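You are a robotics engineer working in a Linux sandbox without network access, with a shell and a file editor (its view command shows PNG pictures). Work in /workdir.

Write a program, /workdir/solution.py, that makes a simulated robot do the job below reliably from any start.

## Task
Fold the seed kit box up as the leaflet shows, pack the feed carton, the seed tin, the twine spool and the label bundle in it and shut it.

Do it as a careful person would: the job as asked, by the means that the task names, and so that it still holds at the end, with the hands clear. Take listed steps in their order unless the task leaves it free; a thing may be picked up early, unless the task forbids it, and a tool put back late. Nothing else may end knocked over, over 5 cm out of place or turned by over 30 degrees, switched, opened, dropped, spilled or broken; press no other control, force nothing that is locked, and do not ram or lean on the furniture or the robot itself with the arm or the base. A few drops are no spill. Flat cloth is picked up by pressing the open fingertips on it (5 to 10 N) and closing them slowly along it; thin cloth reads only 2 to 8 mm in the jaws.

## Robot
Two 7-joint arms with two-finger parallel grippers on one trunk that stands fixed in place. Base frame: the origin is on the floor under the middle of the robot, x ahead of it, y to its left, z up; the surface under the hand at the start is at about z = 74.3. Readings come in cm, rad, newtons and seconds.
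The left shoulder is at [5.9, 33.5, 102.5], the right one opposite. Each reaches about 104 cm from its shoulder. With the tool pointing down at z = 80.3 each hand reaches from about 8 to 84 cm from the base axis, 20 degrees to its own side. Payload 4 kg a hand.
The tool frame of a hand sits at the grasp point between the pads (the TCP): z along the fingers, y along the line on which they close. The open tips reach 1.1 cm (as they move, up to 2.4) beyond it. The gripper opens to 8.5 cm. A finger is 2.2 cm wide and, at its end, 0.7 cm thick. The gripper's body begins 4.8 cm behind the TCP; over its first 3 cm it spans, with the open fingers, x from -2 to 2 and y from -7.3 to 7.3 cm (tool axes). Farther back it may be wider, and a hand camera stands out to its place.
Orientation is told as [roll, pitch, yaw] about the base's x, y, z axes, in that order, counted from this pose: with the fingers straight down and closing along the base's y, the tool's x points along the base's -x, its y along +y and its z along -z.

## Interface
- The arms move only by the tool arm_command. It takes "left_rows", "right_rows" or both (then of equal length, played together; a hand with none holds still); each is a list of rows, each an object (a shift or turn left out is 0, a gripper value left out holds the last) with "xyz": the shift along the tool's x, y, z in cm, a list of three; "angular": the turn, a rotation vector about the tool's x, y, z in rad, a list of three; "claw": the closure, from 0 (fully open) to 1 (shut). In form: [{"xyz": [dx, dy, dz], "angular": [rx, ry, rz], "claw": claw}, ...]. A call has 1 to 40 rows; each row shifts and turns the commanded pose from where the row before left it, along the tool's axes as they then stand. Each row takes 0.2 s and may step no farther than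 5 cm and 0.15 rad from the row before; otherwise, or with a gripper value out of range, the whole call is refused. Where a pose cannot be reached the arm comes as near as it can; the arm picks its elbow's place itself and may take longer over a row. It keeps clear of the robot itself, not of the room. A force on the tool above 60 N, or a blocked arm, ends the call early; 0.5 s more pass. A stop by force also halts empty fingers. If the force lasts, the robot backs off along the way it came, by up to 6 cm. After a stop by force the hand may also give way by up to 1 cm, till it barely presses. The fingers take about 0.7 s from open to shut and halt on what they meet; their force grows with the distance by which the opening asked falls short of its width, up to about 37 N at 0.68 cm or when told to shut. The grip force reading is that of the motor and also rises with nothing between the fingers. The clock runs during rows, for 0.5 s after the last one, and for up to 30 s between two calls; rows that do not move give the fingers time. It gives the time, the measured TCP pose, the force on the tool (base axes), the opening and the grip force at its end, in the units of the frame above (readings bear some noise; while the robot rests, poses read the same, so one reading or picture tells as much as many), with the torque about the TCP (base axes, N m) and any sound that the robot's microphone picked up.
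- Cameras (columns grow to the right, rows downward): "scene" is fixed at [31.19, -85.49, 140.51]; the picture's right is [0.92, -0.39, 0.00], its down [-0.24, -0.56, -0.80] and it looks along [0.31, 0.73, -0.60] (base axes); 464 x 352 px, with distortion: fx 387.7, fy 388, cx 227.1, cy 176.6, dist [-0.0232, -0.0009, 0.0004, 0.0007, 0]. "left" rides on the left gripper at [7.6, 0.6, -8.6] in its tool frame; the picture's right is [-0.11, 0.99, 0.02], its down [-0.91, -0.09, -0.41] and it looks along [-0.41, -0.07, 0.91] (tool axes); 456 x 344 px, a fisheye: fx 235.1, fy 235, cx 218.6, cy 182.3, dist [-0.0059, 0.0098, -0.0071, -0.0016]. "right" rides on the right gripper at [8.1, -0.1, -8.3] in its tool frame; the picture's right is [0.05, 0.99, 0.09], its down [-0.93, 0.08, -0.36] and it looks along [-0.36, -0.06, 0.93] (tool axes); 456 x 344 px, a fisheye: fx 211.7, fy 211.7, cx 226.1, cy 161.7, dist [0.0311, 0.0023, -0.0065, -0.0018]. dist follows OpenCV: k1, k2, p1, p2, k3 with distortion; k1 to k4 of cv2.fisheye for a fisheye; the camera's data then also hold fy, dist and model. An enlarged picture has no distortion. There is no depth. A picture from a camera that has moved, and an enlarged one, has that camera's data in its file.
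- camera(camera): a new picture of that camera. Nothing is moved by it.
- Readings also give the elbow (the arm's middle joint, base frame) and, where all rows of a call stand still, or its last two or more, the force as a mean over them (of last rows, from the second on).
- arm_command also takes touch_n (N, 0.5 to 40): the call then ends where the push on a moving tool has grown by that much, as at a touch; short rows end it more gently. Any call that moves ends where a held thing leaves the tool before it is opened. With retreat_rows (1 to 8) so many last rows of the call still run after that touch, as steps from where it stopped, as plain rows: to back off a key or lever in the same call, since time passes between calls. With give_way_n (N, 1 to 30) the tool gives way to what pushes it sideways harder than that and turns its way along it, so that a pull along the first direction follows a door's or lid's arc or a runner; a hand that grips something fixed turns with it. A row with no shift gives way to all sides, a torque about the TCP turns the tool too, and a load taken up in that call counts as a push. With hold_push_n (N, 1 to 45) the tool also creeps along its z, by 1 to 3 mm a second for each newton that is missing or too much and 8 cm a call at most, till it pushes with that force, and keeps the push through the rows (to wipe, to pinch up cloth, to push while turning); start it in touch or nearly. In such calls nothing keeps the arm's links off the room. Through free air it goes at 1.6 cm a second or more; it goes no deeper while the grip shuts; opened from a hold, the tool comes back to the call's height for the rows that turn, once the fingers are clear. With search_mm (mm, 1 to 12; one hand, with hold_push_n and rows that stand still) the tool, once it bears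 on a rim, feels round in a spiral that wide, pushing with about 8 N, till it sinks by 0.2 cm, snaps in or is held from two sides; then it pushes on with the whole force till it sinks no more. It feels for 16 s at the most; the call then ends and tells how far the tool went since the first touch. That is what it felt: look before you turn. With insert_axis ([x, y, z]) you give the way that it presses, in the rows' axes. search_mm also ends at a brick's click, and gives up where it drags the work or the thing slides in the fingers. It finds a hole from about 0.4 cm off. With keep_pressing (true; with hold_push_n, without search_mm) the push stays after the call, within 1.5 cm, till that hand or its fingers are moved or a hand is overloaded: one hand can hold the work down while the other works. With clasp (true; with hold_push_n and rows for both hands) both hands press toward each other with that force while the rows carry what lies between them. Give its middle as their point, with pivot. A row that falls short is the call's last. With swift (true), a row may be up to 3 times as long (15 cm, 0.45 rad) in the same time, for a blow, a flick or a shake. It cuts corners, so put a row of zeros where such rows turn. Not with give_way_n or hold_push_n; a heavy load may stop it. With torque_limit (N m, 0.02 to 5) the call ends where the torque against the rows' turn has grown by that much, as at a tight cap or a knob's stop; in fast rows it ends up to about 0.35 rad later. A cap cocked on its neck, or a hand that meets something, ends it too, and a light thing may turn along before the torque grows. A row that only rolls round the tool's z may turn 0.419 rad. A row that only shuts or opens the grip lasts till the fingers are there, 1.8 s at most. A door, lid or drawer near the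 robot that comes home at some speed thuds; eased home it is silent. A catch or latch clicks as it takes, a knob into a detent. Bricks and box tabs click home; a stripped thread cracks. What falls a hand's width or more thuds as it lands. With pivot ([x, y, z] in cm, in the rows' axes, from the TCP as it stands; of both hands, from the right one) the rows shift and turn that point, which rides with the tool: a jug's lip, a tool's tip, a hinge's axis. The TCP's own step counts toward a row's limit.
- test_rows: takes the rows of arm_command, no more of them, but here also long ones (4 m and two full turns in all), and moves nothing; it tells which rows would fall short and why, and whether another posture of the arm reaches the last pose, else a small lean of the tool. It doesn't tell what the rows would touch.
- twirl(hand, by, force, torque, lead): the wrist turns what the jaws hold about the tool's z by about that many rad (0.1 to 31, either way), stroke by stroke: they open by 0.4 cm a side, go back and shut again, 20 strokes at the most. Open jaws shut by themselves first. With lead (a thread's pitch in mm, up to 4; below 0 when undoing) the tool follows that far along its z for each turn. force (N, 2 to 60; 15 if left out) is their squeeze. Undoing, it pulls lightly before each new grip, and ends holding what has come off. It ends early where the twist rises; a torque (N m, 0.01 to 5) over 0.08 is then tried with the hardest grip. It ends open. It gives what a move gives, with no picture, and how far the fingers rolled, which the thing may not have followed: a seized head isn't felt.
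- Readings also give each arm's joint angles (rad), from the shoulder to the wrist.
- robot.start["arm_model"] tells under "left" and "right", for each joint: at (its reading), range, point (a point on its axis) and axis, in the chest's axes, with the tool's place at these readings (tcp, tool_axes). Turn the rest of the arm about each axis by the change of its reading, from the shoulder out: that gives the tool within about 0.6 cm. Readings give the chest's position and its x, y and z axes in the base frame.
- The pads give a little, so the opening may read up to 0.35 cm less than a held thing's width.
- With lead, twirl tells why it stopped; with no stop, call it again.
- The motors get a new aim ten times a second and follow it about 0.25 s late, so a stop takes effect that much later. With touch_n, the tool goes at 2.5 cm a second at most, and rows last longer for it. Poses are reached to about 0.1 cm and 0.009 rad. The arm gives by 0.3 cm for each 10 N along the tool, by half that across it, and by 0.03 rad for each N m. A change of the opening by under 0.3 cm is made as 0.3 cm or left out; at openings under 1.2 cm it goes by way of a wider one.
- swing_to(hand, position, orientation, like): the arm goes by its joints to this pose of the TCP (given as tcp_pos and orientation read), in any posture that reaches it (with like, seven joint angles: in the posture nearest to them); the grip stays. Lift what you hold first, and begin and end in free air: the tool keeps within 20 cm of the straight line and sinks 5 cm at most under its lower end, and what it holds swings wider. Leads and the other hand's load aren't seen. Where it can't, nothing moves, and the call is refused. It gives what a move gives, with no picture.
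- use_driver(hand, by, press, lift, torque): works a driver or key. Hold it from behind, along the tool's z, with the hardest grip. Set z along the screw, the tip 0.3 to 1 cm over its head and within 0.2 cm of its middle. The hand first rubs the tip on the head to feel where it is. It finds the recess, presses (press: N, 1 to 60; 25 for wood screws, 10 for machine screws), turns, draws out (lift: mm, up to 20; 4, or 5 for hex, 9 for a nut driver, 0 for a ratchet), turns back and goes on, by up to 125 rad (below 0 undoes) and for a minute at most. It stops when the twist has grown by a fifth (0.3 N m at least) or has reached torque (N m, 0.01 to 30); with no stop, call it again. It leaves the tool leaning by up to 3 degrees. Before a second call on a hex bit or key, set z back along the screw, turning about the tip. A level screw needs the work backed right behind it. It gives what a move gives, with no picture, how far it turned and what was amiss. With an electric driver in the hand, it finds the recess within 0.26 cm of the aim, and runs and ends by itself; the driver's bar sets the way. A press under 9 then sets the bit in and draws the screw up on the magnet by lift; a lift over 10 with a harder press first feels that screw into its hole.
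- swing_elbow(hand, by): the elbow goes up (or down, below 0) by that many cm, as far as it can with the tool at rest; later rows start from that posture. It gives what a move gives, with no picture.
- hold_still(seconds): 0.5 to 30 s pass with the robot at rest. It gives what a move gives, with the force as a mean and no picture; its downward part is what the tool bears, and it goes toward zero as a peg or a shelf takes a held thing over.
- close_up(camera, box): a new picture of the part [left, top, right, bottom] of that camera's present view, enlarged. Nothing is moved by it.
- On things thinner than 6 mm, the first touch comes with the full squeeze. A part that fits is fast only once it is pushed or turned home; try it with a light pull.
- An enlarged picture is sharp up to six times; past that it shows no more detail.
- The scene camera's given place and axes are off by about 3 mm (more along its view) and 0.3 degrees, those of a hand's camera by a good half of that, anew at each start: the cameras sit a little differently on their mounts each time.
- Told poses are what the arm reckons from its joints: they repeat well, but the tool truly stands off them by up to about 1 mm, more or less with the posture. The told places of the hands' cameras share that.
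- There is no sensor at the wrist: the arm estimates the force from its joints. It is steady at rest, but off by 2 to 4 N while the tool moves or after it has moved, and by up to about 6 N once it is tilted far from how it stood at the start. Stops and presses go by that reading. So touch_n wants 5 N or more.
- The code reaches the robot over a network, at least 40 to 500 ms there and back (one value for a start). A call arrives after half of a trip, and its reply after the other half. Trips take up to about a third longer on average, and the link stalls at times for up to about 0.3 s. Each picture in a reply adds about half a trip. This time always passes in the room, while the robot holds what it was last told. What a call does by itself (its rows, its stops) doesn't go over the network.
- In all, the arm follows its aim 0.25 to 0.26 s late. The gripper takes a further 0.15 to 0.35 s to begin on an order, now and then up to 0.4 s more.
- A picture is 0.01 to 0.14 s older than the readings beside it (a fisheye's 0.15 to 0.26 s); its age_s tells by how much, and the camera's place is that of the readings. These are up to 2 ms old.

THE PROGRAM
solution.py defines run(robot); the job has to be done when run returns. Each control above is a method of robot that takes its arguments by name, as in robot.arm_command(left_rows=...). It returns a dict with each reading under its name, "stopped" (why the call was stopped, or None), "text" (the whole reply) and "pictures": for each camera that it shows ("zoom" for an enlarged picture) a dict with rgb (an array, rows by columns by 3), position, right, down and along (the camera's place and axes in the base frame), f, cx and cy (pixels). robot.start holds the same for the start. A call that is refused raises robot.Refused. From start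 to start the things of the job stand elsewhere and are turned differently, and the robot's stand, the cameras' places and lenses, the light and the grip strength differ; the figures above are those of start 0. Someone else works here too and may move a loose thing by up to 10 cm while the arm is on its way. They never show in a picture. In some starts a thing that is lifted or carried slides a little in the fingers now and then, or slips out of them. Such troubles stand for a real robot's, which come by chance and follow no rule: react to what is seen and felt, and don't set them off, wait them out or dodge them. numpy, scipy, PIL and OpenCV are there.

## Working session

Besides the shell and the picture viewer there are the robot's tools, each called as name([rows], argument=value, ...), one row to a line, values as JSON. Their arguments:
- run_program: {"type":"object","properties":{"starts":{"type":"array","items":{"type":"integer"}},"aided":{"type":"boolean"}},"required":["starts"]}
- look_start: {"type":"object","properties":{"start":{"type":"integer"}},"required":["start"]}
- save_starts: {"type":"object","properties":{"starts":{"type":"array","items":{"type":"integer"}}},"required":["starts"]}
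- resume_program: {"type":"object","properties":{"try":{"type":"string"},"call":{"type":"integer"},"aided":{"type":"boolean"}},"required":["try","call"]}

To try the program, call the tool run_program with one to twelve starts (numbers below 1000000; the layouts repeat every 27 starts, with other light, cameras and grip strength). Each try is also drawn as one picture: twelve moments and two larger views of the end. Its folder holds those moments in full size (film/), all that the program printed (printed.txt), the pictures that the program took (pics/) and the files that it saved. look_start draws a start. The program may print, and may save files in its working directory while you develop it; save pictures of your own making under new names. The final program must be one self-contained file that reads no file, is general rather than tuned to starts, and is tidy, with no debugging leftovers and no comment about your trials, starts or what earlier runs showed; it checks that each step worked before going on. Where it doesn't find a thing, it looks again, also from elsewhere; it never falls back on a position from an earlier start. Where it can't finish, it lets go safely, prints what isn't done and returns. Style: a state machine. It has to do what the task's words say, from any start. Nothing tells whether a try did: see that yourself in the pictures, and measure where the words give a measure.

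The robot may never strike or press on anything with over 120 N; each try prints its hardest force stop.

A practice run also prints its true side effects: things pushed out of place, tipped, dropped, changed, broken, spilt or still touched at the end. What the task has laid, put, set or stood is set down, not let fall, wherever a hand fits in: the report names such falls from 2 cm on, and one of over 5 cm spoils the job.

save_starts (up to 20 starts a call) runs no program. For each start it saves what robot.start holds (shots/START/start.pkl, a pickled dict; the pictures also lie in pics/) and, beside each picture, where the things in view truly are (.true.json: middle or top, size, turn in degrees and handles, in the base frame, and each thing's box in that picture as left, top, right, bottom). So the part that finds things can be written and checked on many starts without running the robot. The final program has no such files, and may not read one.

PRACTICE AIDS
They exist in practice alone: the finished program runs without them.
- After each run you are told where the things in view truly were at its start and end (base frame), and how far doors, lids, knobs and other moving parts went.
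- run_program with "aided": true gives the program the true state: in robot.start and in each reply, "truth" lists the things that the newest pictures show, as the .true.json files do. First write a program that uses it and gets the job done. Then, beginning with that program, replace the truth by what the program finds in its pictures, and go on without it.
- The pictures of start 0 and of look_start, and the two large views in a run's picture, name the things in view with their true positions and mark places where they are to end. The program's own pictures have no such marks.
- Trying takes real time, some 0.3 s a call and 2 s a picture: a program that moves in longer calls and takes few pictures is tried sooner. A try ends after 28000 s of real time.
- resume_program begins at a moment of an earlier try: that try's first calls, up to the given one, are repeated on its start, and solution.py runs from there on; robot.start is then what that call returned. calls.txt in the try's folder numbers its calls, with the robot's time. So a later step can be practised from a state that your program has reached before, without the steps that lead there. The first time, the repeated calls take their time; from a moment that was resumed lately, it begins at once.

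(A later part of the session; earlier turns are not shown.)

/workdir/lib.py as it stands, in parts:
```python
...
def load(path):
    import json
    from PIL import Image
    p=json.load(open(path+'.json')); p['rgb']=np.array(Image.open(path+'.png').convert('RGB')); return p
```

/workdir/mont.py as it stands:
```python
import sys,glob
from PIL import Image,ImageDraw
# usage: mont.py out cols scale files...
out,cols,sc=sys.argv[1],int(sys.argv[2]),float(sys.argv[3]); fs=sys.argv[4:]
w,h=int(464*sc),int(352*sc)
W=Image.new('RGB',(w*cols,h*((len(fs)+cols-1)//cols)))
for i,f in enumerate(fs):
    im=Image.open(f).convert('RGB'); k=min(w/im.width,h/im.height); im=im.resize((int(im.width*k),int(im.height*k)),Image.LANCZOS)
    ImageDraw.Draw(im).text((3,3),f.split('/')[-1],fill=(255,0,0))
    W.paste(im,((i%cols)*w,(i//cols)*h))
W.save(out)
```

run_program(starts=[0,7,2,5], aided=true)

```text
start 0: the program ran to its end; ended at 845 s after 316 calls; force stops 0; side effects: none; picture: runs/049_start0/film.png
truly, at the start (base frame, cm): seed kit box middle [60.5, -6.5, 74.4], turned 146.0 degrees; feed carton middle [52.5, 31.5, 75.3], turned -43.0 degrees; seed kit box inside top [60.4, -6.7, 74.6], turned 146.0 degrees; seed tin middle [56.7, 21.2, 75.2], turned 175.0 degrees; twine spool middle [71.7, -52.6, 75.4], turned 172.0 degrees; label bundle middle [72.0, -32.6, 75.1], turned -11.0 degrees; seed kit box left lid wing middle [58.0, -30.6, 74.4], turned to 0.0 degrees (shut 90.0, open 0.0); seed kit box lid middle [48.8, -24.1, 74.4], turned to 0.0 degrees (shut 90.0, open 0.0); seed kit box lid flap middle [43.4, -32.3, 74.4], turned to 0.0 degrees (shut 90.0, open 0.0); seed kit box left back ear middle [64.8, -22.3, 74.4], turned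 to 0.0 degrees (shut 90.0, open 0.0); seed kit box back wall middle [54.5, -15.6, 74.4], turned to -0.0 degrees (shut 90.0, open 0.0); seed kit box right front ear middle [56.2, 9.2, 74.4], turned to -0.0 degrees (shut 90.0, open 0.0); seed kit box right lid wing middle [39.3, -18.2, 74.4], turned to 0.0 degrees (shut 90.0, open 0.0); seed kit box right side middle [50.2, 0.3, 74.4], turned to 0.0 degrees (shut 90.0, open 0.0); seed kit box left side middle [70.8, -13.4, 74.4], turned to 0.0 degrees (shut 90.0, open 0.0); seed kit box right back ear middle [44.3, -8.7, 74.4], turned to 0.0 degrees (shut 90.0, open 0.0)
truly, at the end (base frame, cm): seed kit box inside top [50.9, 3.2, 74.6], turned -179.0 degrees; seed kit box wall top middle [50.9, 11.2, 79.7], turned to 87.9 degrees (shut 90.0, open 0.0); seed kit box lid middle [50.9, 2.9, 79.7], turned to 90.0 degrees (shut 90.0, open 0.0); seed kit box lid flap middle [50.9, 10.5, 77.5], turned to 90.1 degrees (shut 90.0, open 0.0); seed kit box inner wall middle [50.9, 10.8, 77.1], turned to 91.3 degrees (shut 90.0, open 0.0); seed kit box front wall middle [50.9, 11.6, 77.1], turned to 89.5 degrees (shut 90.0, open 0.0); seed kit box right lid wing middle [41.7, 3.1, 77.7], turned to 89.5 degrees (shut 90.0, open 0.0); seed kit box left lid wing middle [60.2, 3.3, 77.7], turned to 88.9 degrees (shut 90.0, open 0.0); seed kit box right side middle [41.2, 3.3, 77.1], turned to 89.2 degrees (shut 90.0, open 0.0); seed kit box left side middle [60.6, 3.5, 77.1], turned to 89.2 degrees (shut 90.0, open 0.0); seed kit box back wall middle [51.0, -4.8, 77.1], turned to 90.0 degrees (shut 90.0, open 0.0); lobelia nursery pot middle [65.7, 49.5, 80.4], turned 167.0 degrees
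truly, parts that move: seed kit box left lid wing turns from 90 (shut) to 0 (open) degrees: 0 at the start, 0 to 149.7 on the way, 88.9 at the end; seed kit box lid turns from 90 (shut) to 0 (open) degrees: 0 at the start, -2.1 to 90 on the way, 90 at the end; seed kit box lid flap turns from 90 (shut) to 0 (open) degrees: 0 at the start, -28.4 to 106.5 on the way, 90.1 at the end; seed kit box left back ear turns from 90 (shut) to 0 (open) degrees: 0 at the start, -13.1 to 151.2 on the way, 89.6 at the end; seed kit box back wall turns from 90 (shut) to 0 (open) degrees: -0 at the start, -2.4 to 90.5 on the way, 90 at the end; seed kit box right front ear turns from 90 (shut) to 0 (open) degrees: -0 at the start, -1.5 to 140.9 on the way, 89.6 at the end; seed kit box right lid wing turns from 90 (shut) to 0 (open) degrees: 0 at the start, -1.5 to 150.5 on the way, 89.5 at the end; seed kit box right side turns from 90 (shut) to 0 (open) degrees: 0 at the start, -5.1 to 134.2 on the way, 89.2 at the end
  TEXT 67 fold_near_side:1066 stopped in row 4 (right hand): the held thing left the tool; the commanded pose is now the measured one
The box is folded, packed and shut.
box [50.79  3.55 74.31] 90.69504393096749 edge [-0.09 38.6 ] feed c [ 1.9 -0.3  1.3] seed t [-0.1  5.6  1.2] twine  [-0.  -5.9  1.4] label  [-5.2  0.   1.1]

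start 7: the program ran to its end; ended at 962 s after 352 calls; force stops 0; side effects: none; picture: runs/049_start7/film.png
truly, at the start (base frame, cm): seed kit box middle [51.8, -6.9, 73.6], turned 20.0 degrees; feed carton middle [70.8, -41.9, 74.5], turned -141.0 degrees; seed kit box inside top [51.7, -6.7, 73.8], turned 20.0 degrees; seed tin middle [41.6, -32.0, 74.5], turned 163.0 degrees; twine spool middle [49.4, 34.9, 74.5], turned 5.0 degrees; label bundle middle [66.7, 26.6, 74.3], turned -37.0 degrees; seed kit box inner wall middle [57.5, -22.6, 73.6], turned to -0.0 degrees (shut 90.0, open 0.0); seed kit box wall top middle [56.5, -19.9, 73.6], turned to -0.0 degrees (shut 90.0, open 0.0); seed kit box front wall middle [55.5, -17.1, 73.6], turned to -0.0 degrees (shut 90.0, open 0.0); seed kit box left front ear middle [43.9, -21.2, 73.6], turned to -0.0 degrees (shut 90.0, open 0.0); seed kit box right lid wing middle [55.0, 17.1, 73.6], turned to 0.0 degrees (shut 90.0, open 0.0); seed kit box lid middle [44.6, 12.9, 73.6], turned to -0.0 degrees (shut 90.0, open 0.0); seed kit box lid flap middle [41.2, 22.2, 73.6], turned to 0.0 degrees (shut 90.0, open 0.0); seed kit box right back ear middle [59.7, 7.4, 73.6], turned to 0.0 degrees (shut 90.0, open 0.0); seed kit box back wall middle [48.1, 3.3, 73.6], turned to -0.0 degrees (shut 90.0, open 0.0); seed kit box right front ear middle [67.0, -12.8, 73.6], turned to -0.0 degrees (shut 90.0, open 0.0)
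truly, at the end (base frame, cm): seed kit box middle [49.0, -3.4, 73.6], turned 0.0 degrees; seed kit box inside top [49.0, -3.2, 73.8], turned 0.0 degrees; seed kit box wall top middle [49.1, -11.2, 78.9], turned to 86.5 degrees (shut 90.0, open 0.0); seed kit box lid middle [49.0, -2.7, 79.0], turned to 92.0 degrees (shut 90.0, open 0.0); seed kit box lid flap middle [49.1, -10.4, 76.8], turned to 87.7 degrees (shut 90.0, open 0.0); seed kit box inner wall middle [49.1, -10.8, 76.4], turned to 92.7 degrees (shut 90.0, open 0.0); seed kit box front wall middle [49.1, -11.6, 76.3], turned to 89.5 degrees (shut 90.0, open 0.0); seed kit box left lid wing middle [39.8, -3.0, 76.9], turned to 89.5 degrees (shut 90.0, open 0.0); seed kit box right lid wing middle [58.3, -3.0, 76.9], turned to 89.1 degrees (shut 90.0, open 0.0); seed kit box left side middle [39.4, -3.4, 76.3], turned to 89.2 degrees (shut 90.0, open 0.0); seed kit box right side middle [58.7, -3.4, 76.3], turned to 89.2 degrees (shut 90.0, open 0.0); seed kit box back wall middle [49.0, 4.9, 76.3], turned to 87.7 degrees (shut 90.0, open 0.0); lobelia nursery pot middle [84.7, 34.4, 79.6], turned 23.0 degrees
truly, parts that move: seed kit box inner wall turns from 90 (shut) to 0 (open) degrees: -0 at the start, -0 to 109.8 on the way, 92.7 at the end; seed kit box wall top turns from 90 (shut) to 0 (open) degrees: -0 at the start, -0 to 98 on the way, 86.5 at the end; seed kit box front wall turns from 90 (shut) to 0 (open) degrees: -0 at the start, -0 to 90.6 on the way, 89.5 at the end; seed kit box left front ear turns from 90 (shut) to 0 (open) degrees: -0 at the start, -1.1 to 140.4 on the way, 89.6 at the end; seed kit box right lid wing turns from 90 (shut) to 0 (open) degrees: 0 at the start, 0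 to 149.9 on the way, 89.1 at the end; seed kit box lid turns from 90 (shut) to 0 (open) degrees: -0 at the start, -1.2 to 92 on the way, 92 at the end; seed kit box lid flap turns from 90 (shut) to 0 (open) degrees: 0 at the start, -25.3 to 103.9 on the way, 87.7 at the end; seed kit box right back ear turns from 90 (shut) to 0 (open) degrees: 0 at the start, -12 to 151.4 on the way, 89.5 at the end
138-152 roll_front_wall err [ 0.08 -0.08] 0.5 t0 q0.86 Ls88 Rs89 Lfe90 Rfe90 Lbe90 Rbe89 F90 T77 I92 Lw1
Trying to roll the front wall over the ears: the fingers do not hold the card.
The box is folded, packed and shut.
box [49.04 -3.42 73.49] -89.94743235125242 edge [ 0.01 37.  ] feed c [ 1.9 -0.2  1.3] seed t [-0.1  5.7  1.3] twine  [-0.1 -5.8  1.3] label  [-5.2 -0.1  1.1]

start 2: the program ran to its end; ended at 839 s after 319 calls; force stops 0; side effects: none; picture: runs/049_start2/film.png
truly, at the start (base frame, cm): seed kit box middle [49.1, -6.0, 73.9], turned -146.0 degrees; feed carton middle [55.2, -58.7, 74.8], turned 29.0 degrees; seed kit box inside top [49.2, -6.2, 74.1], turned -146.0 degrees; seed tin middle [46.5, 29.5, 74.8], turned -4.0 degrees; twine spool middle [67.2, 30.6, 74.8], turned 44.0 degrees; label bundle middle [56.3, -43.8, 74.7], turned 122.0 degrees; seed kit box inner wall middle [39.8, 7.9, 73.9], turned to -0.0 degrees (shut 90.0, open 0.0); seed kit box wall top middle [41.5, 5.5, 73.9], turned to -0.0 degrees (shut 90.0, open 0.0); seed kit box front wall middle [43.1, 3.0, 73.9], turned to -0.0 degrees (shut 90.0, open 0.0); seed kit box left front ear middle [53.4, 9.7, 73.9], turned to -0.0 degrees (shut 90.0, open 0.0); seed kit box right lid wing middle [51.7, -30.1, 73.9], turned to 0.0 degrees (shut 90.0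, open 0.0); seed kit box right back ear middle [44.8, -21.8, 73.9], turned to 0.0 degrees (shut 90.0, open 0.0); seed kit box left side middle [59.4, 0.8, 73.9], turned to 0.0 degrees (shut 90.0, open 0.0); seed kit box lid middle [60.8, -23.6, 73.9], turned to 0.0 degrees (shut 90.0, open 0.0); seed kit box right front ear middle [32.9, -3.9, 73.9], turned to -0.0 degrees (shut 90.0, open 0.0); seed kit box back wall middle [55.1, -15.0, 73.9], turned to -0.0 degrees (shut 90.0, open 0.0)
truly, at the end (base frame, cm): seed kit box inside top [49.0, 3.1, 74.1], turned 180.0 degrees; seed kit box wall top middle [49.1, 11.1, 79.3], turned to 87.7 degrees (shut 90.0, open 0.0); seed kit box lid middle [49.0, 2.6, 79.2], turned to 92.4 degrees (shut 90.0, open 0.0); seed kit box inner wall middle [49.1, 10.8, 76.7], turned to 91.5 degrees (shut 90.0, open 0.0); seed kit box front wall middle [49.1, 11.5, 76.6], turned to 89.5 degrees (shut 90.0, open 0.0); seed kit box left lid wing middle [58.2, 2.9, 77.2], turned to 89.3 degrees (shut 90.0, open 0.0); seed kit box right lid wing middle [39.8, 3.0, 77.2], turned to 88.9 degrees (shut 90.0, open 0.0); seed kit box left side middle [58.7, 3.2, 76.6], turned to 89.3 degrees (shut 90.0, open 0.0); seed kit box right side middle [39.3, 3.3, 76.6], turned to 89.3 degrees (shut 90.0, open 0.0); seed kit box back wall middle [49.0, -5.0, 76.6], turned to 87.7 degrees (shut 90.0, open 0.0); white daisy nursery pot middle [50.1, 49.2, 79.9], turned 113.0 degrees; leaflet middle [86.1, -8.6, 87.1], turned -74.0 degrees
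truly, parts that move: seed kit box inner wall turns from 90 (shut) to 0 (open) degrees: -0 at the start, -0 to 108.7 on the way, 91.5 at the end; seed kit box wall top turns from 90 (shut) to 0 (open) degrees: -0 at the start, -0 to 98.1 on the way, 87.7 at the end; seed kit box front wall turns from 90 (shut) to 0 (open) degrees: -0 at the start, -0 to 90.6 on the way, 89.5 at the end; seed kit box left front ear turns from 90 (shut) to 0 (open) degrees: -0 at the start, -18.1 to 140.6 on the way, 89.6 at the end; seed kit box right lid wing turns from 90 (shut) to 0 (open) degrees: 0 at the start, 0 to 149.6 on the way, 88.9 at the end; seed kit box right back ear turns from 90 (shut) to 0 (open) degrees: 0 at the start, -0.3 to 152.6 on the way, 90.2 at the end; seed kit box left side turns from 90 (shut) to 0 (open) degrees: 0 at the start, 0 to 144.2 on the way, 89.3 at the end; seed kit box lid turns from 90 (shut) to 0 (open) degrees: 0 at the start, -1.8 to 92.4 on the way, 92.4 at the end
  TEXT 68 fold_near_side:1067 the right forearm leant on something, up to 9 N
The box is folded, packed and shut.
box [48.99  3.27 73.79] 89.71063884563932 edge [-0.01 35.  ] feed c [ 2.3 -0.3  1.3] seed t [0.  5.8 1.3] twine  [ 0.1 -5.7  1.3] label  [-5.2  0.1  1.2]

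start 5: the program ran to its end; ended at 617 s after 223 calls; force stops 0; side effects: none; picture: runs/049_start5/film.png
truly, at the start (base frame, cm): seed kit box middle [41.1, 0.3, 74.9], turned 166.0 degrees; feed carton middle [62.7, -40.5, 75.9], turned 142.0 degrees; seed kit box inside top [41.0, 0.2, 75.1], turned 166.0 degrees; seed tin middle [67.9, 22.8, 75.8], turned 131.0 degrees; twine spool middle [44.6, 38.9, 75.8], turned 125.0 degrees; label bundle middle [44.1, -34.9, 75.6], turned 47.0 degrees; seed kit box left lid wing middle [46.9, -23.2, 74.9], turned to 0.0 degrees (shut 90.0, open 0.0); seed kit box left back ear middle [50.5, -13.1, 74.9], turned to 0.0 degrees (shut 90.0, open 0.0); seed kit box lid middle [36.0, -20.2, 74.9], turned to 0.0 degrees (shut 90.0, open 0.0); seed kit box lid flap middle [33.7, -29.7, 74.9], turned to 0.0 degrees (shut 90.0, open 0.0); seed kit box back wall middle [38.5, -10.2, 74.9], turned to -0.0 degrees (shut 90.0, open 0.0); seed kit box wall top middle [44.4, 13.7, 74.9], turned to -0.0 degrees (shut 90.0, open 0.0); seed kit box inner wall middle [45.1, 16.6, 74.9], turned to -0.0 degrees (shut 90.0, open 0.0); seed kit box front wall middle [43.7, 10.8, 74.9], turned to -0.0 degrees (shut 90.0, open 0.0); seed kit box left side middle [53.0, -2.6, 74.9], turned to 0.0 degrees (shut 90.0, open 0.0); seed kit box right lid wing middle [25.0, -17.8, 74.9], turned to 0.0 degrees (shut 90.0, open 0.0)
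truly, at the end (base frame, cm): seed kit box middle [48.7, 5.1, 75.0], turned -179.0 degrees; feed carton middle [62.7, -40.5, 75.9], turned 142.0 degrees; seed kit box inside top [48.7, 5.0, 75.1], turned -179.0 degrees; seed tin middle [67.9, 22.8, 75.8], turned 131.0 degrees; twine spool middle [44.6, 38.9, 75.8], turned 125.0 degrees; label bundle middle [48.4, -39.1, 75.6], turned 47.0 degrees; seed kit box right front ear middle [41.3, 13.3, 78.1], turned to 82.6 degrees (shut 90.0, open 0.0); seed kit box right side middle [38.5, 5.0, 77.6], turned to 78.1 degrees (shut 90.0, open 0.0); seed kit box inner wall middle [48.6, 17.2, 79.3], turned to 49.2 degrees (shut 90.0, open 0.0); seed kit box wall top middle [48.6, 18.5, 76.8], turned to 56.8 degrees (shut 90.0, open 0.0); seed kit box left front ear middle [55.7, 13.4, 77.9], turned to 82.1 degrees (shut 90.0, open 0.0); seed kit box front wall middle [48.6, 15.9, 75.7], turned to 16.4 degrees (shut 90.0, open 0.0); seed kit box right back ear middle [41.5, -2.8, 78.1], turned to 89.1 degrees (shut 90.0, open 0.0); clay pot middle [60.3, 51.6, 80.6], turned -52.0 degrees; seed kit box left side middle [58.7, 5.2, 77.6], turned to 82.7 degrees (shut 90.0, open 0.0); seed kit box left back ear middle [55.9, -2.7, 78.0], turned to 88.8 degrees (shut 90.0, open 0.0)
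truly, parts that move: seed kit box left lid wing turns from 90 (shut) to 0 (open) degrees: 0 at the start, 0 to 0.1 on the way, 0.1 at the end; seed kit box left back ear turns from 90 (shut) to 0 (open) degrees: 0 at the start, -10.1 to 151.7 on the way, 88.8 at the end; seed kit box lid turns from 90 (shut) to 0 (open) degrees: 0 at the start, 0 to 0.2 on the way, 0 at the end; seed kit box lid flap turns from 90 (shut) to 0 (open) degrees: 0 at the start, 0 to 0.3 on the way, 0.2 at the end; seed kit box back wall turns from 90 (shut) to 0 (open) degrees: -0 at the start, -1.7 to 10.8 on the way, -0 at the end; seed kit box wall top turns from 90 (shut) to 0 (open) degrees: -0 at the start, -0 to 97.9 on the way, 56.8 at the end; seed kit box inner wall turns from 90 (shut) to 0 (open) degrees: -0 at the start, -0 to 86 on the way, 49.2 at the end; seed kit box front wall turns from 90 (shut) to 0 (open) degrees: -0 at the start, -0 to 90.6 on the way, 16.4 at the end
128-142 roll_front_wall err [ 0.31 -0.21] -0.2 t0 q0.93 Ls89 Rs89 Lfe90 Rfe90 Lbe89 Rbe90 F89 T86 I79 Rw1
Trying to roll the front wall over the ears: the fingers do not hold the card.
  TEXT 148  heard: thud
154-167 roll_front_wall err [-0.06 -3.62] 0.9 t0 q1.00 Ls84 Rs70 Lfe91 Rfe91 Lbe89 Rbe89 F10 T88 I78 Rw1
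Trying to roll the front wall over the ears: the fingers do not hold the card.
179-192 roll_front_wall err [-0.23 -0.62] -0.3 t0 q1.00 Ls83 Rs79 Lfe82 Rfe89 Lbe89 Rbe89 F9 T65 I58 Rw1
Trying to roll the front wall over the ears: the fingers do not hold the card.
204-217 roll_front_wall err [-0.09 -0.49] -0.7 t0 q1.00 Ls83 Rs79 Lfe82 Rfe90 Lbe89 Rbe89 F10 T66 I58 Rw1
Trying to roll the front wall over the ears: the fingers do not hold the card.
Not done: roll the front wall over the ears; press the tabs into their slots; fold the back wall up; fold the lid's wings; fold the lid's flap; pack the things; shut the lid
Not packed: feed carton, seed tin, twine spool, label bundle
box [48.21  5.18 74.83] 90.70565059040955 edge [-0.08 25.5 ] feed c [-45.9 -13.9   1.1] seed t [ 17.4 -19.9   1. ] twine  [33.8  3.2  1. ] label  [-44.3   0.4   0.8]
```

```bash
cd /workdir; mkdir -p bak/049 && cp src/*.py bak/049/; for s in 0 2 7 5; do echo "--- $s"; grep -E "roll_front|latch" runs/049_start$s/detail.txt | cut -d'|' -f1 | sed 's/roll_front_wall/rf/; s/  */ /g; s/Lbe.*F\([0-9]\)/F\1/' | sed -n '7,14p'; done; sed -n '1,400p' runs/049_start5/detail.txt | grep -E "^(14[0-9]|15[0-5]) " | cut -d'|' -f1 | sed 's/  */ /g'
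```

```text
--- 0
136 arm_ rf:1124 l [ 3.7 -3. 2.9] F[ 1 -1 7] w0.0 g30 r [-2. 9.5 2.8] F[-2 -3 7] w0.32 g32 err [-0.07 -0.18] -0.4 t0 Ls90 Rs90 Lfe92 Rfe90 F90 T98 I39 
137 arm_ rf:1125 l [ 3.8 -3. 2.9] F[ 1 -1 6] w0.0 g30 r [-2. 9.5 2.8] F[-1 -2 -2] w2.49 g0 err [ 0.03 -0.18] -0.4 t0 Ls90 Rs90 Lfe90 Rfe90 F90 T98 I39 
138 arm_ rf:1125 l [ 3.8 -3. 2.8] F[ 1 -1 6] w0.0 g30 r [-5. 10. 10.3] F[ 0 0 -2] w2.49 g0 err [ 0.03 -0.18] -0.4 t0 Ls90 Rs90 Lfe90 Rfe90 F90 T98 I39 
139 arm_ rf:1126 l [ 3.8 -3. 2.8] F[ 1 -1 5] w0.0 g29 r [6.3 5.6 3.4] F[-2 -1 1] w5.0 g0 err [ 0.23 -0.18] -0.4 t0 Ls90 Rs90 Lfe90 Rfe90 F90 T98 I38 
140 arm_ rf:1126 l [ 3.8 -3. 2.8] F[ 1 -1 5] w0.0 g30 r [6.4 4.9 2.2] F[-2 -1 2] w5.0 g0 err [ 0.23 -0.18] -0.4 t0 Ls90 Rs90 Lfe90 Rfe90 F90 T98 I38 
141 arm_ rf:1128 l [ 4.1 -3. 2.7] F[2 0 2] w0.0 g30 r [7.5 4.8 2.4] F[-1 0 6] w1.81 g26 err [ 0.03 -0.28] -0.4 t0 Ls89 Rs89 Lfe90 Rfe90 F89 T82 I85 
142 arm_ rf:1129 l [21.8 -4. 14. ] F[ 0 -1 -1] w0.0 g30 r [7.7 4.7 2.5] F[-1 -1 6] w0.91 g35 err [-0.07 -0.38] -0.4 t0 Ls88 Rs88 Lfe90 Rfe90 F90 T71 I109 
143 arm_ rf:1131 l [21.8 -4. 13.9] F[ 1 -1 -1] w0.0 g30 r [7.7 4.7 2.5] F[-1 0 2] w2.53 g0 err [-0.07 -0.48] -0.4 t0 Ls89 Rs89 Lfe90 Rfe90 F90 T77 I102 
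--- 2
135 arm_ rf:1124 l [ 3.7 -3.2 3. ] F[-2 1 5] w0.0 g19 r [-2.1 9.5 2.8] F[-3 0 11] w0.32 g22 err [-0.12 -0.14] -0.6 t0 Ls90 Rs90 Lfe92 Rfe90 F90 T98 I38 Rw1 
136 arm_ rf:1125 l [ 3.7 -3.2 2.9] F[-2 1 4] w0.0 g20 r [-2.1 9.5 2.8] F[0 0 3] w2.48 g0 err [-0.12 -0.14] -0.6 t0 Ls90 Rs90 Lfe90 Rfe90 F90 T98 I39 Rw1 
137 arm_ rf:1125 l [ 3.7 -3.2 2.9] F[-2 1 4] w0.0 g20 r [-5. 10.1 10.3] F[1 1 0] w2.48 g0 err [-0.02 -0.14] -0.6 t0 Ls90 Rs90 Lfe90 Rfe90 F90 T98 I39 Rw1 
138 arm_ rf:1126 l [ 3.8 -3.2 2.9] F[-1 1 3] w0.0 g20 r [6.3 5.6 3.3] F[-1 4 0] w5.0 g0 err [ 0.18 -0.14] -0.6 t0 Ls90 Rs90 Lfe90 Rfe90 F90 T98 I38 Rw1 
139 arm_ rf:1126 l [ 3.8 -3.2 2.9] F[-1 1 3] w0.0 g20 r [6.3 4.7 2.2] F[-1 3 1] w5.0 g0 err [ 0.18 -0.14] -0.6 t0 Ls90 Rs90 Lfe90 Rfe90 F90 T98 I38 Rw1 
140 arm_ rf:1128 l [ 4.1 -3.2 2.6] F[1 1 1] w0.0 g20 r [7.6 4.8 2.3] F[-1 4 3] w1.92 g27 err [ 0.08 -0.34] -0.6 t0 Ls89 Rs89 Lfe90 Rfe90 F89 T84 I82 Rw1 
141 arm_ rf:1129 l [21.8 -4.2 14. ] F[-1 1 1] w0.0 g20 r [7.8 4.8 2.3] F[0 4 3] w1.57 g27 err [ 0.08 -0.24] -0.6 t0 Ls89 Rs88 Lfe90 Rfe90 F90 T74 I98 Rw1 
142 hold rf:1130 l [21.9 -4.2 14. ] F[-1 0 0] w0.0 g20 r [7.7 4.8 2.3] F[-1 3 5] w0.92 g27 err [-0.12 -0.34] 0.4 t0 Ls88 Rs88 Lfe90 Rfe90 F90 T71 I109 Rw1 
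--- 7
145 arm_ rf:1124 l [-2.1 9.6 2.9] F[-4 1 12] w0.32 g24 r [ 3.7 -3. 3. ] F[-3 -1 6] w0.0 g24 err [-0.12 -0.07] 0.5 t0 Ls90 Rs90 Lfe90 Rfe92 F90 T98 I38 Lw1 
146 arm_ rf:1125 l [-2.1 9.6 2.9] F[-1 0 0] w2.49 g0 r [ 3.7 -3. 3. ] F[-3 -1 5] w0.0 g24 err [-0.12 -0.07] 0.5 t0 Ls90 Rs90 Lfe90 Rfe90 F90 T98 I39 Lw1 
147 arm_ rf:1125 l [-5.1 10.1 10.4] F[ 1 -2 -2] w2.49 g0 r [ 3.8 -3. 3. ] F[-3 -2 4] w0.0 g24 err [-0.02 -0.07] 0.5 t0 Ls90 Rs90 Lfe90 Rfe90 F90 T98 I39 Lw1 
148 arm_ rf:1126 l [6.3 5.7 3.4] F[1 3 1] w5.0 g0 r [ 3.8 -3. 2.9] F[-3 -1 4] w0.0 g24 err [ 0.18 -0.08] 0.5 t0 Ls90 Rs90 Lfe90 Rfe90 F90 T98 I38 Lw1 
149 arm_ rf:1126 l [6.3 4.9 2.2] F[1 1 1] w5.0 g0 r [ 3.8 -3. 2.9] F[-3 -1 4] w0.0 g24 err [ 0.18 -0.08] 0.5 t0 Ls90 Rs90 Lfe90 Rfe90 F90 T98 I38 Lw1 
150 arm_ rf:1128 l [7.5 4.9 2.4] F[-1 -1 3] w1.96 g26 r [ 4.1 -3. 2.6] F[-2 -1 1] w0.0 g24 err [ 0.08 -0.08] 0.5 t0 Ls89 Rs89 Lfe90 Rfe90 F89 T85 I80 Lw1 
151 arm_ rf:1129 l [7.6 4.9 2.4] F[-1 1 5] w1.81 g22 r [21.9 -4. 14. ] F[-3 -1 0] w0.0 g25 err [ 0.08 -0.08] 0.5 t0 Ls89 Rs89 Lfe90 Rfe90 F89 T80 I88 Lw1 
152 hold rf:1130 l [7.6 4.9 2.4] F[0 0 4] w1.67 g19 r [21.9 -4. 13.9] F[-3 -1 0] w0.0 g24 err [ 0.08 -0.08] 0.5 t0 Ls88 Rs89 Lfe90 Rfe90 F90 T77 I92 Lw1 
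--- 5
135 arm_ rf:1124 l [ 3.8 -2.9 3. ] F[-2 -1 6] w0.0 g14 r [-2.1 9.6 2.9] F[-3 0 11] w0.32 g18 err [-0.29 -0.11] -1.2 t0 Ls90 Rs90 Lfe92 Rfe90 F90 T98 I43 Rw1 
136 arm_ rf:1125 l [ 3.9 -3. 2.9] F[-2 0 6] w0.0 g13 r [-2.1 9.6 2.9] F[-1 -1 0] w2.5 g0 err [-0.19 -0.11] -0.2 t0 Ls90 Rs90 Lfe90 Rfe90 F90 T98 I43 Rw1 
137 arm_ rf:1125 l [ 3.9 -3. 2.9] F[-1 -1 5] w0.0 g14 r [-5. 10. 10.3] F[-1 -3 -1] w2.5 g0 err [-0.09 -0.11] -0.2 t0 Ls90 Rs90 Lfe90 Rfe90 F90 T98 I43 Rw1 
138 arm_ rf:1126 l [ 4. -3. 2.9] F[-1 0 4] w0.0 g13 r [6.3 5.6 3.3] F[-2 -1 1] w4.99 g0 err [ 0.21 -0.11] -0.2 t0 Ls90 Rs90 Lfe90 Rfe90 F90 T97 I41 Rw1 
139 arm_ rf:1126 l [ 4. -3. 2.9] F[-1 -1 4] w0.0 g13 r [6.4 4.8 2.2] F[ 0 -3 1] w4.99 g0 err [ 0.21 -0.11] -0.2 t0 Ls90 Rs90 Lfe90 Rfe90 F90 T97 I41 Rw1 
140 arm_ rf:1128 l [ 4.2 -3. 2.7] F[0 0 0] w0.0 g13 r [7.6 4.8 2.4] F[-1 -2 4] w2.08 g20 err [ 0.21 -0.11] -0.2 t0 Ls89 Rs89 Lfe90 Rfe90 F89 T89 I74 Rw1 
141 arm_ rf:1129 l [22. -3.8 14.1] F[ 0 0 -2] w0.0 g13 r [7.6 4.9 2.4] F[ 0 -1 3] w2.05 g18 err [ 0.31 -0.11] -0.2 t0 Ls89 Rs89 Lfe90 Rfe90 F89 T87 I77 Rw1 
142 hold rf:1130 l [22. -3.9 14.1] F[ 0 0 -2] w0.0 g14 r [7.6 4.8 2.4] F[ 1 -1 2] w1.98 g18 err [ 0.31 -0.21] -0.2 t0 Ls89 Rs89 Lfe90 Rfe90 F89 T86 I79 Rw1 
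140 arm_ roll_front_wall:1128 l [ 4.2 -3. 2.7] F[0 0 0] w0.0 g13 r [7.6 4.8 2.4] F[-1 -2 4] w2.08 g20 err [ 0.21 -0.11] -0.2 t0 Ls89 Rs89 Lfe90 Rfe90 Lbe89 Rbe90 F89 T89 I74 Rw1 
141 arm_ roll_front_wall:1129 l [22. -3.8 14.1] F[ 0 0 -2] w0.0 g13 r [7.6 4.9 2.4] F[ 0 -1 3] w2.05 g18 err [ 0.31 -0.11] -0.2 t0 Ls89 Rs89 Lfe90 Rfe90 Lbe89 Rbe90 F89 T87 I77 Rw1 
142 hold roll_front_wall:1130 l [22. -3.9 14.1] F[ 0 0 -2] w0.0 g14 r [7.6 4.8 2.4] F[ 1 -1 2] w1.98 g18 err [ 0.31 -0.21] -0.2 t0 Ls89 Rs89 Lfe90 Rfe90 Lbe89 Rbe90 F89 T86 I79 Rw1 
143 arm_ l [22. -3.9 14.1] F[ 0 0 -2] w0.0 g13 r [7.6 4.8 2.4] F[ 0 -1 4] w1.98 g18 err [ 0.31 -0.21] -0.2 t0 Ls89 Rs89 Lfe90 Rfe90 Lbe89 Rbe90 F89 T85 I80 Rw1 
144 arm_ l [22.9 -5.8 21.8] F[-1 1 -2] w0.0 g13 r [7.6 4.8 2.4] F[-1 -1 4] w1.95 g17 err [ 0.31 -0.21] -0.2 t0 Ls89 Rs89 Lfe90 Rfe90 Lbe89 Rbe90 F89 T84 I81 Rw1 
145 arm_ l [22.9 -5.8 22.3] F[-1 1 -1] w0.0 g13 r [7.7 4.9 2.4] F[-1 -1 6] w1.82 g22 err [ 0.31 -0.21] -0.2 t0 Ls89 Rs89 Lfe90 Rfe90 Lbe89 Rbe90 F90 T80 I86 Rw1 
146 arm_ l [22.9 -5.8 22.3] F[-1 1 -1] w0.0 g14 r [7.6 4.9 2.3] F[-1 -1 2] w3.39 g0 err [ 0.71 -0.11] -0.2 t0 Ls88 Rs88 Lfe89 Rfe89 Lbe89 Rbe90 F88 T77 I72 Rw1 
147 arm_ l [22.9 -5.8 22.3] F[-1 1 -1] w0.0 g13 r [7.7 9.5 8.9] F[-1 -3 0] w3.46 g2 err [2.03 4.18] 4.8 t10 Ls88 Rs88 Lfe89 Rfe89 Lbe89 Rbe90 F87 T75 I66 B2 Rw1 
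148 arm_ l [22.9 -5.8 22.3] F[-1 1 -1] w0.0 g14 r [ 7.7 9.5 22.2] F[-2 -3 0] w3.36 g0 err [2.43 4.38] 0.8 t0 Ls84 Rs79 Lfe82 Rfe83 Lbe89 Rbe89 F50 T56 I49 Rw1 
149 arm_ l [ 9. 0. 22.1] F[1 1 0] w8.48 g0 r [-22. -0. 24.] F[-1 -1 0] w8.48 g0 err [2.43 4.38] 0.8 t0 Ls84 Rs79 Lfe82 Rfe83 Lbe89 Rbe89 F50 T56 I49 Rw1 
152 arm_ l [ 9. 0. 22.1] F[0 1 0] w8.48 g0 r [-22. -0.1 24.1] F[ 0 2 -1] w8.48 g0 err [2.43 4.38] 0.8 t0 Ls84 Rs79 Lfe82 Rfe83 Lbe89 Rbe89 F50 T56 I49 Rw1 
153 swin l [ 8.9 0. 22.1] F[0 1 0] w8.48 g0 r [-22. -0.1 24.1] F[ 0 1 -1] w8.48 g0 err [2.43 4.38] 0.8 t0 Ls84 Rs79 Lfe82 Rfe83 Lbe89 Rbe89 F50 T56 I49 Rw1 
154 swin l [ 8.9 0. 22.1] F[0 1 0] w8.48 g0 r [-22. -0.1 24.1] F[ 0 1 -1] w8.48 g0 err [2.43 4.38] 0.8 t0 Ls84 Rs79 Lfe82 Rfe83 Lbe89 Rbe89 F50 T56 I49 Rw1 
155 arm_ roll_front_wall:1117 l [22. 0.1 4.1] F[ 2 -1 -1] w0.0 g15 r [-2. 10.1 2.9] F[-1 -2 1] w4.19 g0 err [ 0.11 -0.02] -0.1 t0 Ls84 Rs79 Lfe82 Rfe83 Lbe89 Rbe89 F50 T56 I49 Rw1 
```

View /workdir/runs/049_start0/film.png

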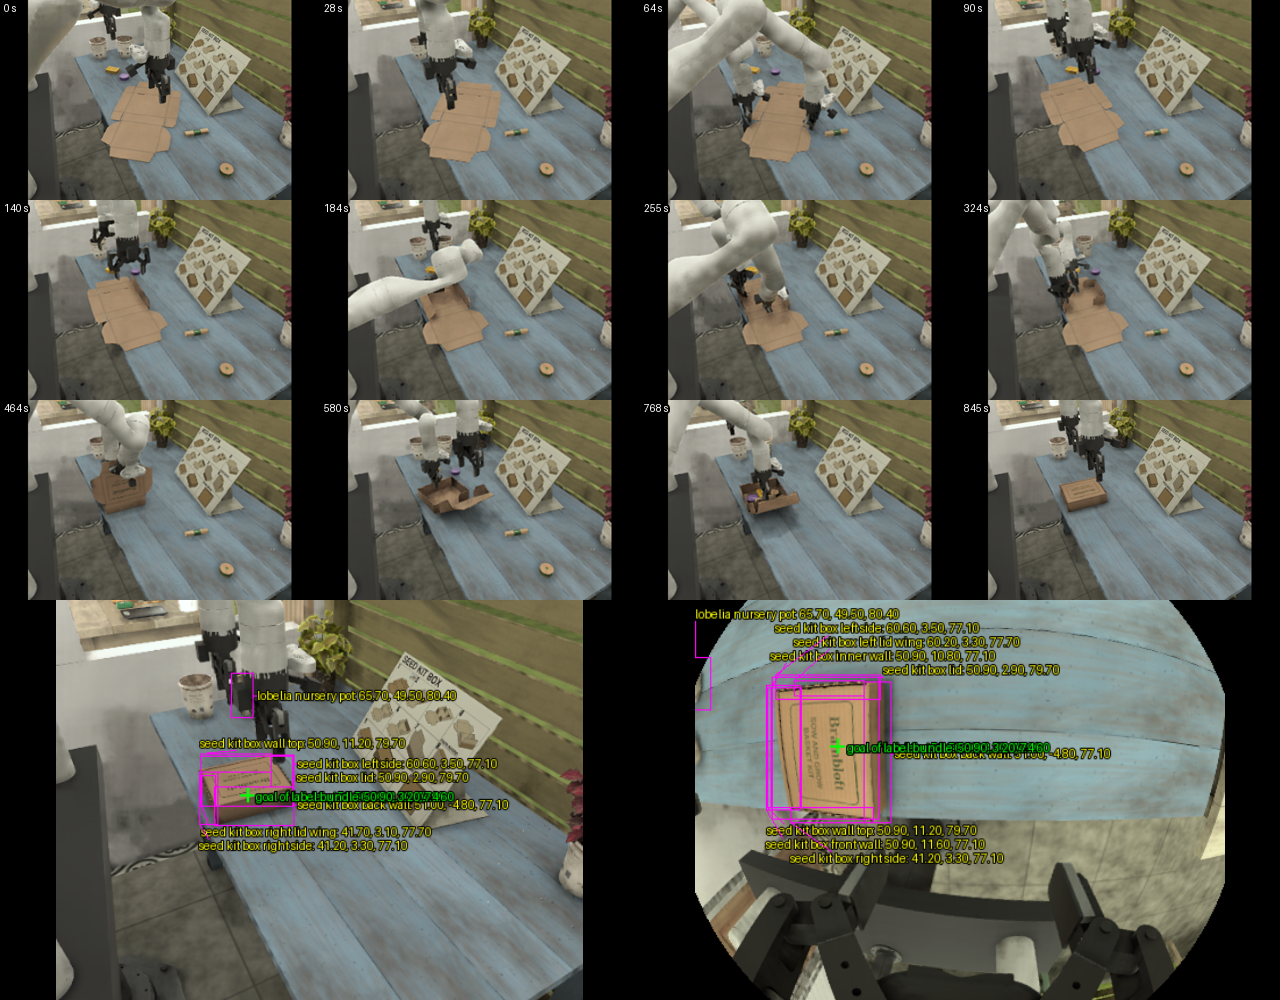

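```bash
cd /workdir && sed -n '1064,1068p' solution.py; for s in 0 2 7 5; do echo "--- $s"; grep -E "fold_near_side:106[5-8]" runs/049_start$s/detail.txt | sed 's/fold_near_side//; s/  */ /g' ; done; ls runs/049_start2 runs/049_start2/film; grep -n "^6[6-9]" runs/049_start2/calls.txt | cut -c1-200
```

```text
        job.go(back=[bite.shifted((-2, -1, 8)), bite.shifted(2.5 * Z), bite], step=1.5)
        job.go(back=[Pose(gap=2.8)], rest=4)
        job.go([holder], [start], step=0.5, turn=3)
    job.pinch("back")
    job.handled.add(name)
--- 0
66 arm_ :1065 l [ 0.8 -9.7 5.9] F[ 0 1 -2] w0.32 g32 r [ 3.8 13. 2.4] F[ 0 -2 2] w2.79 g4 err [-0.7 0. ] -1.0 t10 Ls86 Rs2 Lfe-1 Lbe-1 Rbe1 B2 Rw-1 | [19 51 -8 71 -5 56 69] [ 47 50 -23 139 147 60 -114]
67 arm_ :1066 l [ 1.8 -10.3 4.4] F[ 2 -2 0] w0.29 g32 r [ 4. 12.4 2.3] F[ 0 -2 1] w2.64 g0 err [-0.3 -0.6] 0.0 t3 Ls92 Rs2 Lfe-1 Lbe-1 Rw-1 STOP | [ 10 51 -14 78 -9 47 77] [ 52 45 -19 132 133 45 -99]
68 arm_ :1066 l [ 2. -10.3 3.6] F[ 2 -6 3] w0.32 g32 r [ 4.1 11.7 2.6] F[-1 6 2] w2.72 g3 err [-0.3 -0.8] 0.0 t8 Ls96 Rs2 Lfe-1 Lbe-1 F2 B-2 Rw-1 | [ 4 52 -19 81 -13 43 83] [ 56 42 -14 127 119 37 -85]
69 arm_ :1067 l [ 1.9 -9.8 3.4] F[ 0 -3 2] w0.32 g32 r [ 4.1 11.3 2.7] F[-1 -1 3] w0.36 g16 err [-0.4 -0.1] 0.0 t2 Ls88 Rs54 Lbe-1 F2 B-2 Rw-1 | [ 4 53 -19 81 -13 44 83] [ 56 43 -14 127 121 38 -86]
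--- 2
66 arm_ :1065 l [ 0.6 -9.9 5.9] F[-1 1 0] w0.27 g22 r [ 3.8 13.1 2.4] F[0 1 5] w2.89 g1 err [-0.6 -0.1] 0.0 t11 Ls87 Lfe-6 Lbe-6 Rbe9 B8 | [19 51 -9 72 -4 55 67] [ 92 54 38 140 4 -47 7]
67 arm_ :1066 l [ 2. -10.1 3.5] F[ 0 -3 4] w0.27 g22 r [ 4.1 11.3 2.6] F[-2 5 1] w3.35 g3 err [ 0. -0.5] 0.0 t8 Ls97 Rs2 Lfe-6 Lbe-6 Rbe1 F2 B-2 | [ 3 53 -21 81 -11 43 82] [ 94 48 38 128 1 -16 21]
68 arm_ :1067 l [ 1.9 -9.8 3.3] F[-2 2 4] w0.27 g22 r [ 4. 11. 2.7] F[ 1 -1 2] w0.32 g22 err [-0.1 -0. ] 0.0 t2 Ls89 Rs52 Lfe-6 Lbe-6 Rbe1 F2 B-1 | [ 3 54 -21 81 -11 43 82] [ 95 48 39 128 1 -17 21]
--- 7
76 arm_ :1065 l [ 3.7 13.2 2.5] F[ 0 -1 3] w2.79 g1 r [ 0.7 -9.7 5.9] F[-1 0 -1] w0.32 g24 err [-0.7 0.1] 0.0 t10 Ls-1 Rs87 Rfe-1 Lbe3 Rbe-1 B2 | [ 93 55 39 141 6 -48 6] [ 10 54 -27 72 14 56 55]
77 arm_ :1066 l [ 4. 11.7 2.7] F[0 5 0] w2.89 g2 r [ 2. -10.1 3.5] F[-3 -6 3] w0.32 g25 err [-0.1 -0.6] 0.0 t8 Ls2 Rs97 Rfe-1 Lbe1 Rbe-1 F2 B-2 | [ 94 48 38 129 1 -17 21] [ -4 57 -36 81 10 42 67]
78 arm_ :1067 l [ 4. 11.4 2.7] F[2 1 2] w0.36 g12 r [ 2. -9.7 3.4] F[-2 -1 4] w0.29 g25 err [-0.1 -0. ] 0.0 t2 Ls52 Rs89 Rfe-1 Lbe1 Rbe-1 F2 B-2 | [ 94 48 38 129 1 -18 21] [ -4 57 -36 81 9 42 67]
--- 5
66 arm_ :1065 l [ 0.9 -9.6 6. ] F[ 1 2 -1] w0.32 g18 r [ 3.7 13.1 2.4] F[-1 -4 2] w2.88 g1 err [-0.6 0.1] 0.0 t10 Ls86 Rs1 Lfe-1 Lbe-1 Rbe3 B2 | [20 49 -7 72 -6 56 68] [ 45 51 -28 139 144 62 -110]
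67 arm_ :1066 l [ 2.2 -10.2 3.5] F[-1 -6 1] w0.32 g19 r [ 4.1 11.6 2.6] F[ 0 3 -1] w2.91 g3 err [ 0. -0.6] 0.0 t8 Ls97 Rs2 Lfe-1 Lbe-1 Rbe1 F2 B-2 | [ 4 52 -18 82 -14 43 84] [ 53 43 -20 127 117 41 -82]
68 arm_ :1067 l [ 2.1 -9.7 3.3] F[ 0 -1 2] w0.29 g19 r [ 4.1 11.3 2.7] F[ 0 -1 1] w0.32 g18 err [-0.1 -0. ] 0.0 t1 Ls89 Rs53 Lfe-1 Lbe-1 Rbe1 F1 B-1 | [ 4 52 -19 82 -14 44 84] [ 53 43 -19 127 118 41 -82]
runs/049_start2:
calls.txt
detail.txt
film
film.png
pics
printed.txt
solution.py
states.pkl
views.pkl

runs/049_start2/film:
00_0s.png
01_28s.png
02_65s.png
03_91s.png
04_125s.png
05_197s.png
06_245s.png
07_351s.png
08_452s.png
09_564s.png
10_791s.png
11_839s.png
66:66 159.4 s arm_command
67:67 162.4 s arm_command
68:68 164.5 s arm_command
69:69 166.6 s arm_command
```

```bash
cd /workdir && cat > fk.py <<'E'
import pickle,numpy as np
from scipy.spatial.transform import Rotation as R
def fk(s,h,q):
    st=pickle.load(open(f'shots/{s}/start.pkl','rb'));m=st['arm_model'][h];c=np.array(st['chest position'])
    J=m['joints'] if 'joints' in m else m
    M,t=np.eye(3),np.zeros(3);P=[]
    for j,a in zip(J,np.radians(q)):
        p,ax=np.array(j['point']),np.array(j['axis']);P.append(M@p+t+c)
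        r=R.from_rotvec(ax*(a-j['at'])).as_matrix();t=t+M@(p-r@p);M=M@r
    P.append(M@np.array(m['tcp'])+t+c);return np.array(P)
if __name__=='__main__':
    np.set_printoptions(precision=1,suppress=True)
    print(np.hstack([fk(2,'right',[95,48,39,128,1,-17,21]),fk(2,'left',[3,54,-21,81,-11,43,82]),fk(0,'right',[56,43,-14,127,121,38,-86])]))
E
python3 fk.py; grep -E "^(6[3-9]|7[0-9]) " runs/049_start2/detail.txt | sed 's/fold_near_side//; s/  */ /g; s/err.*|/|/'; cat runs/049_start2/printed.txt
```

```text
63 arm_ :1058 l [ 1.9 -9.9 3.2] F[0 0 1] w0.27 g22 r [-12.1 12.1 15.9] F[-1 0 1] w6.05 g0 | [ 3 54 -21 81 -12 42 83] [ 29 20 -12 108 5 53 3]
64 arm_ :1063 l [ 0.6 -9.9 5.9] F[-1 0 1] w0.27 g22 r [-12.1 12.1 15.9] F[-1 0 1] w6.05 g0 | [19 51 -9 72 -4 55 67] [ 29 20 -12 108 5 53 3]
65 arm_ :1064 l [ 0.7 -9.9 5.9] F[-1 0 1] w0.27 g22 r [ 3.8 13.1 2.3] F[0 1 3] w6.05 g0 | [19 51 -9 72 -3 55 67] [ 92 54 38 140 4 -47 7]
66 arm_ :1065 l [ 0.6 -9.9 5.9] F[-1 1 0] w0.27 g22 r [ 3.8 13.1 2.4] F[0 1 5] w2.89 g1 | [19 51 -9 72 -4 55 67] [ 92 54 38 140 4 -47 7]
67 arm_ :1066 l [ 2. -10.1 3.5] F[ 0 -3 4] w0.27 g22 r [ 4.1 11.3 2.6] F[-2 5 1] w3.35 g3 | [ 3 53 -21 81 -11 43 82] [ 94 48 38 128 1 -16 21]
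68 arm_ :1067 l [ 1.9 -9.8 3.3] F[-2 2 4] w0.27 g22 r [ 4. 11. 2.7] F[ 1 -1 2] w0.32 g22 | [ 3 54 -21 81 -11 43 82] [ 95 48 39 128 1 -17 21]
69 arm_ :1069 l [ 2. -9.9 3.2] F[0 0 0] w3.0 g0 r [ 4. 11.2 2.6] F[1 2 2] w0.32 g22 | [ 3 54 -21 81 -11 43 83] [ 95 48 39 128 1 -17 21]
70 arm_ :1069 l [ 5.4 -10.2 10.4] F[0 0 1] w3.0 g0 r [ 4. 11.2 2.6] F[0 2 2] w0.32 g22 | [ -1 47 -21 80 -13 52 84] [ 95 48 39 128 1 -17 21]
71 arm_ :1070 l [22. -5.2 16.1] F[0 0 0] w3.0 g0 r [ 4. 11.2 2.6] F[0 3 1] w0.27 g22 | [20 31 16 89 -9 61 -1] [ 95 48 39 128 1 -17 21]
72 arm_ :1071 l [22. -5.2 16.1] F[0 0 0] w3.0 g0 r [4. 7.6 2.4] F[1 1 0] w0.32 g22 | [20 31 16 89 -9 61 -1] [ 17 75 -33 51 -6 86 51]
73 hold :1071 l [22. -5.2 16.1] F[-1 0 0] w3.0 g0 r [4.1 7.6 2.3] F[1 1 1] w0.32 g22 | [20 31 16 89 -9 61 -1] [ 17 75 -32 51 -6 86 51]
74 arm_ :1072 l [22. -5.2 16. ] F[0 0 0] w3.0 g0 r [ 4.1 10.1 3.1] F[0 0 0] w0.27 g22 | [20 31 16 89 -9 61 -1] [ 43 38 -9 112 13 13 31]
75 arm_ :1073 l [22. -5.2 16.1] F[0 0 0] w3.0 g0 r [ 4.1 10.1 3.1] F[0 0 2] w3.0 g0 | [20 31 16 89 -9 61 -1] [ 42 38 -9 111 13 13 31]
76 arm_ :1073 l [22. -5.2 16.1] F[0 0 0] w3.0 g0 r [ 2. 11.4 10.8] F[0 1 2] w3.0 g0 | [20 31 16 89 -9 61 -1] [ 38 28 -14 112 11 23 33]
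77 arm_ :1074 l [ 9. -0.2 21.9] F[ 0 0 -1] w8.53 g0 r [-22. -0. 24.] F[0 1 1] w8.53 g0 | [22 27 -6 84 3 69 62] [13 22 -7 87 3 71 69]
  TEXT 68 fold_near_side:1067 the right forearm leant on something, up to 9 N
The box is folded, packed and shut.
box [48.99  3.27 73.79] 89.71063884563932 edge [-0.01 35.  ] feed c [ 2.3 -0.3  1.3] seed t [0.  5.8 1.3] twine  [ 0.1 -5.7  1.3] label  [-5.2  0.1  1.2]Traceback (most recent call last):
  File "/workdir/fk.py", line 13, in <module>
    print(np.hstack([fk(2,'right',[95,48,39,128,1,-17,21]),fk(2,'left',[3,54,-21,81,-11,43,82]),fk(0,'right',[56,43,-14,127,121,38,-86])]))
                     ~~^^^^^^^^^^^^^^^^^^^^^^^^^^^^^^^^^^^
  File "/workdir/fk.py", line 8, in fk
    p,ax=np.array(j['point']),np.array(j['axis']);P.append(M@p+t+c)
                  ~^^^^^^^^^
TypeError: string indices must be integers, not 'str'
```

```bash
cd /workdir && python3 -c "
import pickle
m=pickle.load(open('shots/2/start.pkl','rb'))['arm_model']['right'];print({k:str(v)[:330] for k,v in m.items()})"; sed -i "s/    J=m.*/    J=[dict(point=p,axis=a,at=t) for p,a,t in zip(m['point'],m['axis'],m['at'])]/" fk.py; python3 fk.py
```

```text
{'at': '[-0.7772, 0.62727, -1.48405, 1.57237, 0.62622, 1.51739, 2.41588]', 'range': '[[-3.05433, 3.05433], [-2.19911, 2.19911], [-3.05433, 3.05433], [0.03491, 2.53073], [-3.05433, 3.05433], [-2.04204, 2.04204], [-3.05433, 3.05433]]', 'point': '[[6.0, -33.0, -12.84], [5.62, -33.38, 0.0], [13.98, -42.5, 17.03], [22.45, -50.76, 34.44], [37.72, -36.57, 33.73], [45.63, -29.54, 33.17], [45.64, -29.53, 16.43]]', 'axis': '[[0.0, 0.0, 1.0], [0.7013, 0.7129, 0.0], [-0.4184, 0.4116, -0.8096], [-0.5142, 0.6274, 0.5847], [-0.748, -0.6616, 0.0521], [-0.6626, 0.749, -0.0008], [-0.0015, -0.0002, 1.0]]', 'slides': '[False, False, False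, False, False, False, False]', 'tcp': '[45.66, -29.52, 2.22]', 'tool_axes': '[[-1.0, 0.0015, -0.0015], [0.0015, 1.0, 0.0002], [0.0015, 0.0002, -1.0]]'}
[[  6.  -33.   89.6   6.   33.   89.6   6.  -33.   89.6]
 [  6.5 -33.  102.5   6.   33.5 102.5   6.4 -33.3 102.5]
 [  5.8 -17.3 116.6  23.1  33.3 114.9  15.  -21.8 117.9]
 [  3.9  -1.5 130.3  39.9  31.8 127.4  22.4  -9.6 133.3]
 [ 13.8  -1.4 112.   53.3  23.1 114.   20.3  -4.4 113.3]
 [ 19.1  -1.4 102.8  60.1  19.  107.1  19.6  -1.9 103. ]
 [ 28.4   3.1  89.7  59.5  12.   91.8  28.8   2.4  89.7]
 [ 36.4   7.   78.6  59.    6.1  78.9  36.7   6.1  78.5]]
```

```bash
cd /workdir && grep -l "leant" runs/*/printed.txt | head -20; grep -h "leant" runs/*/printed.txt | cut -c1-200| head; python3 mont.py v/m.png 2 1.3 runs/049_start2/film/04_125s.png runs/049_start2/film/05_197s.png
```

```text
runs/049_start2/printed.txt
  TEXT 68 fold_near_side:1067 the right forearm leant on something, up to 9 N
```

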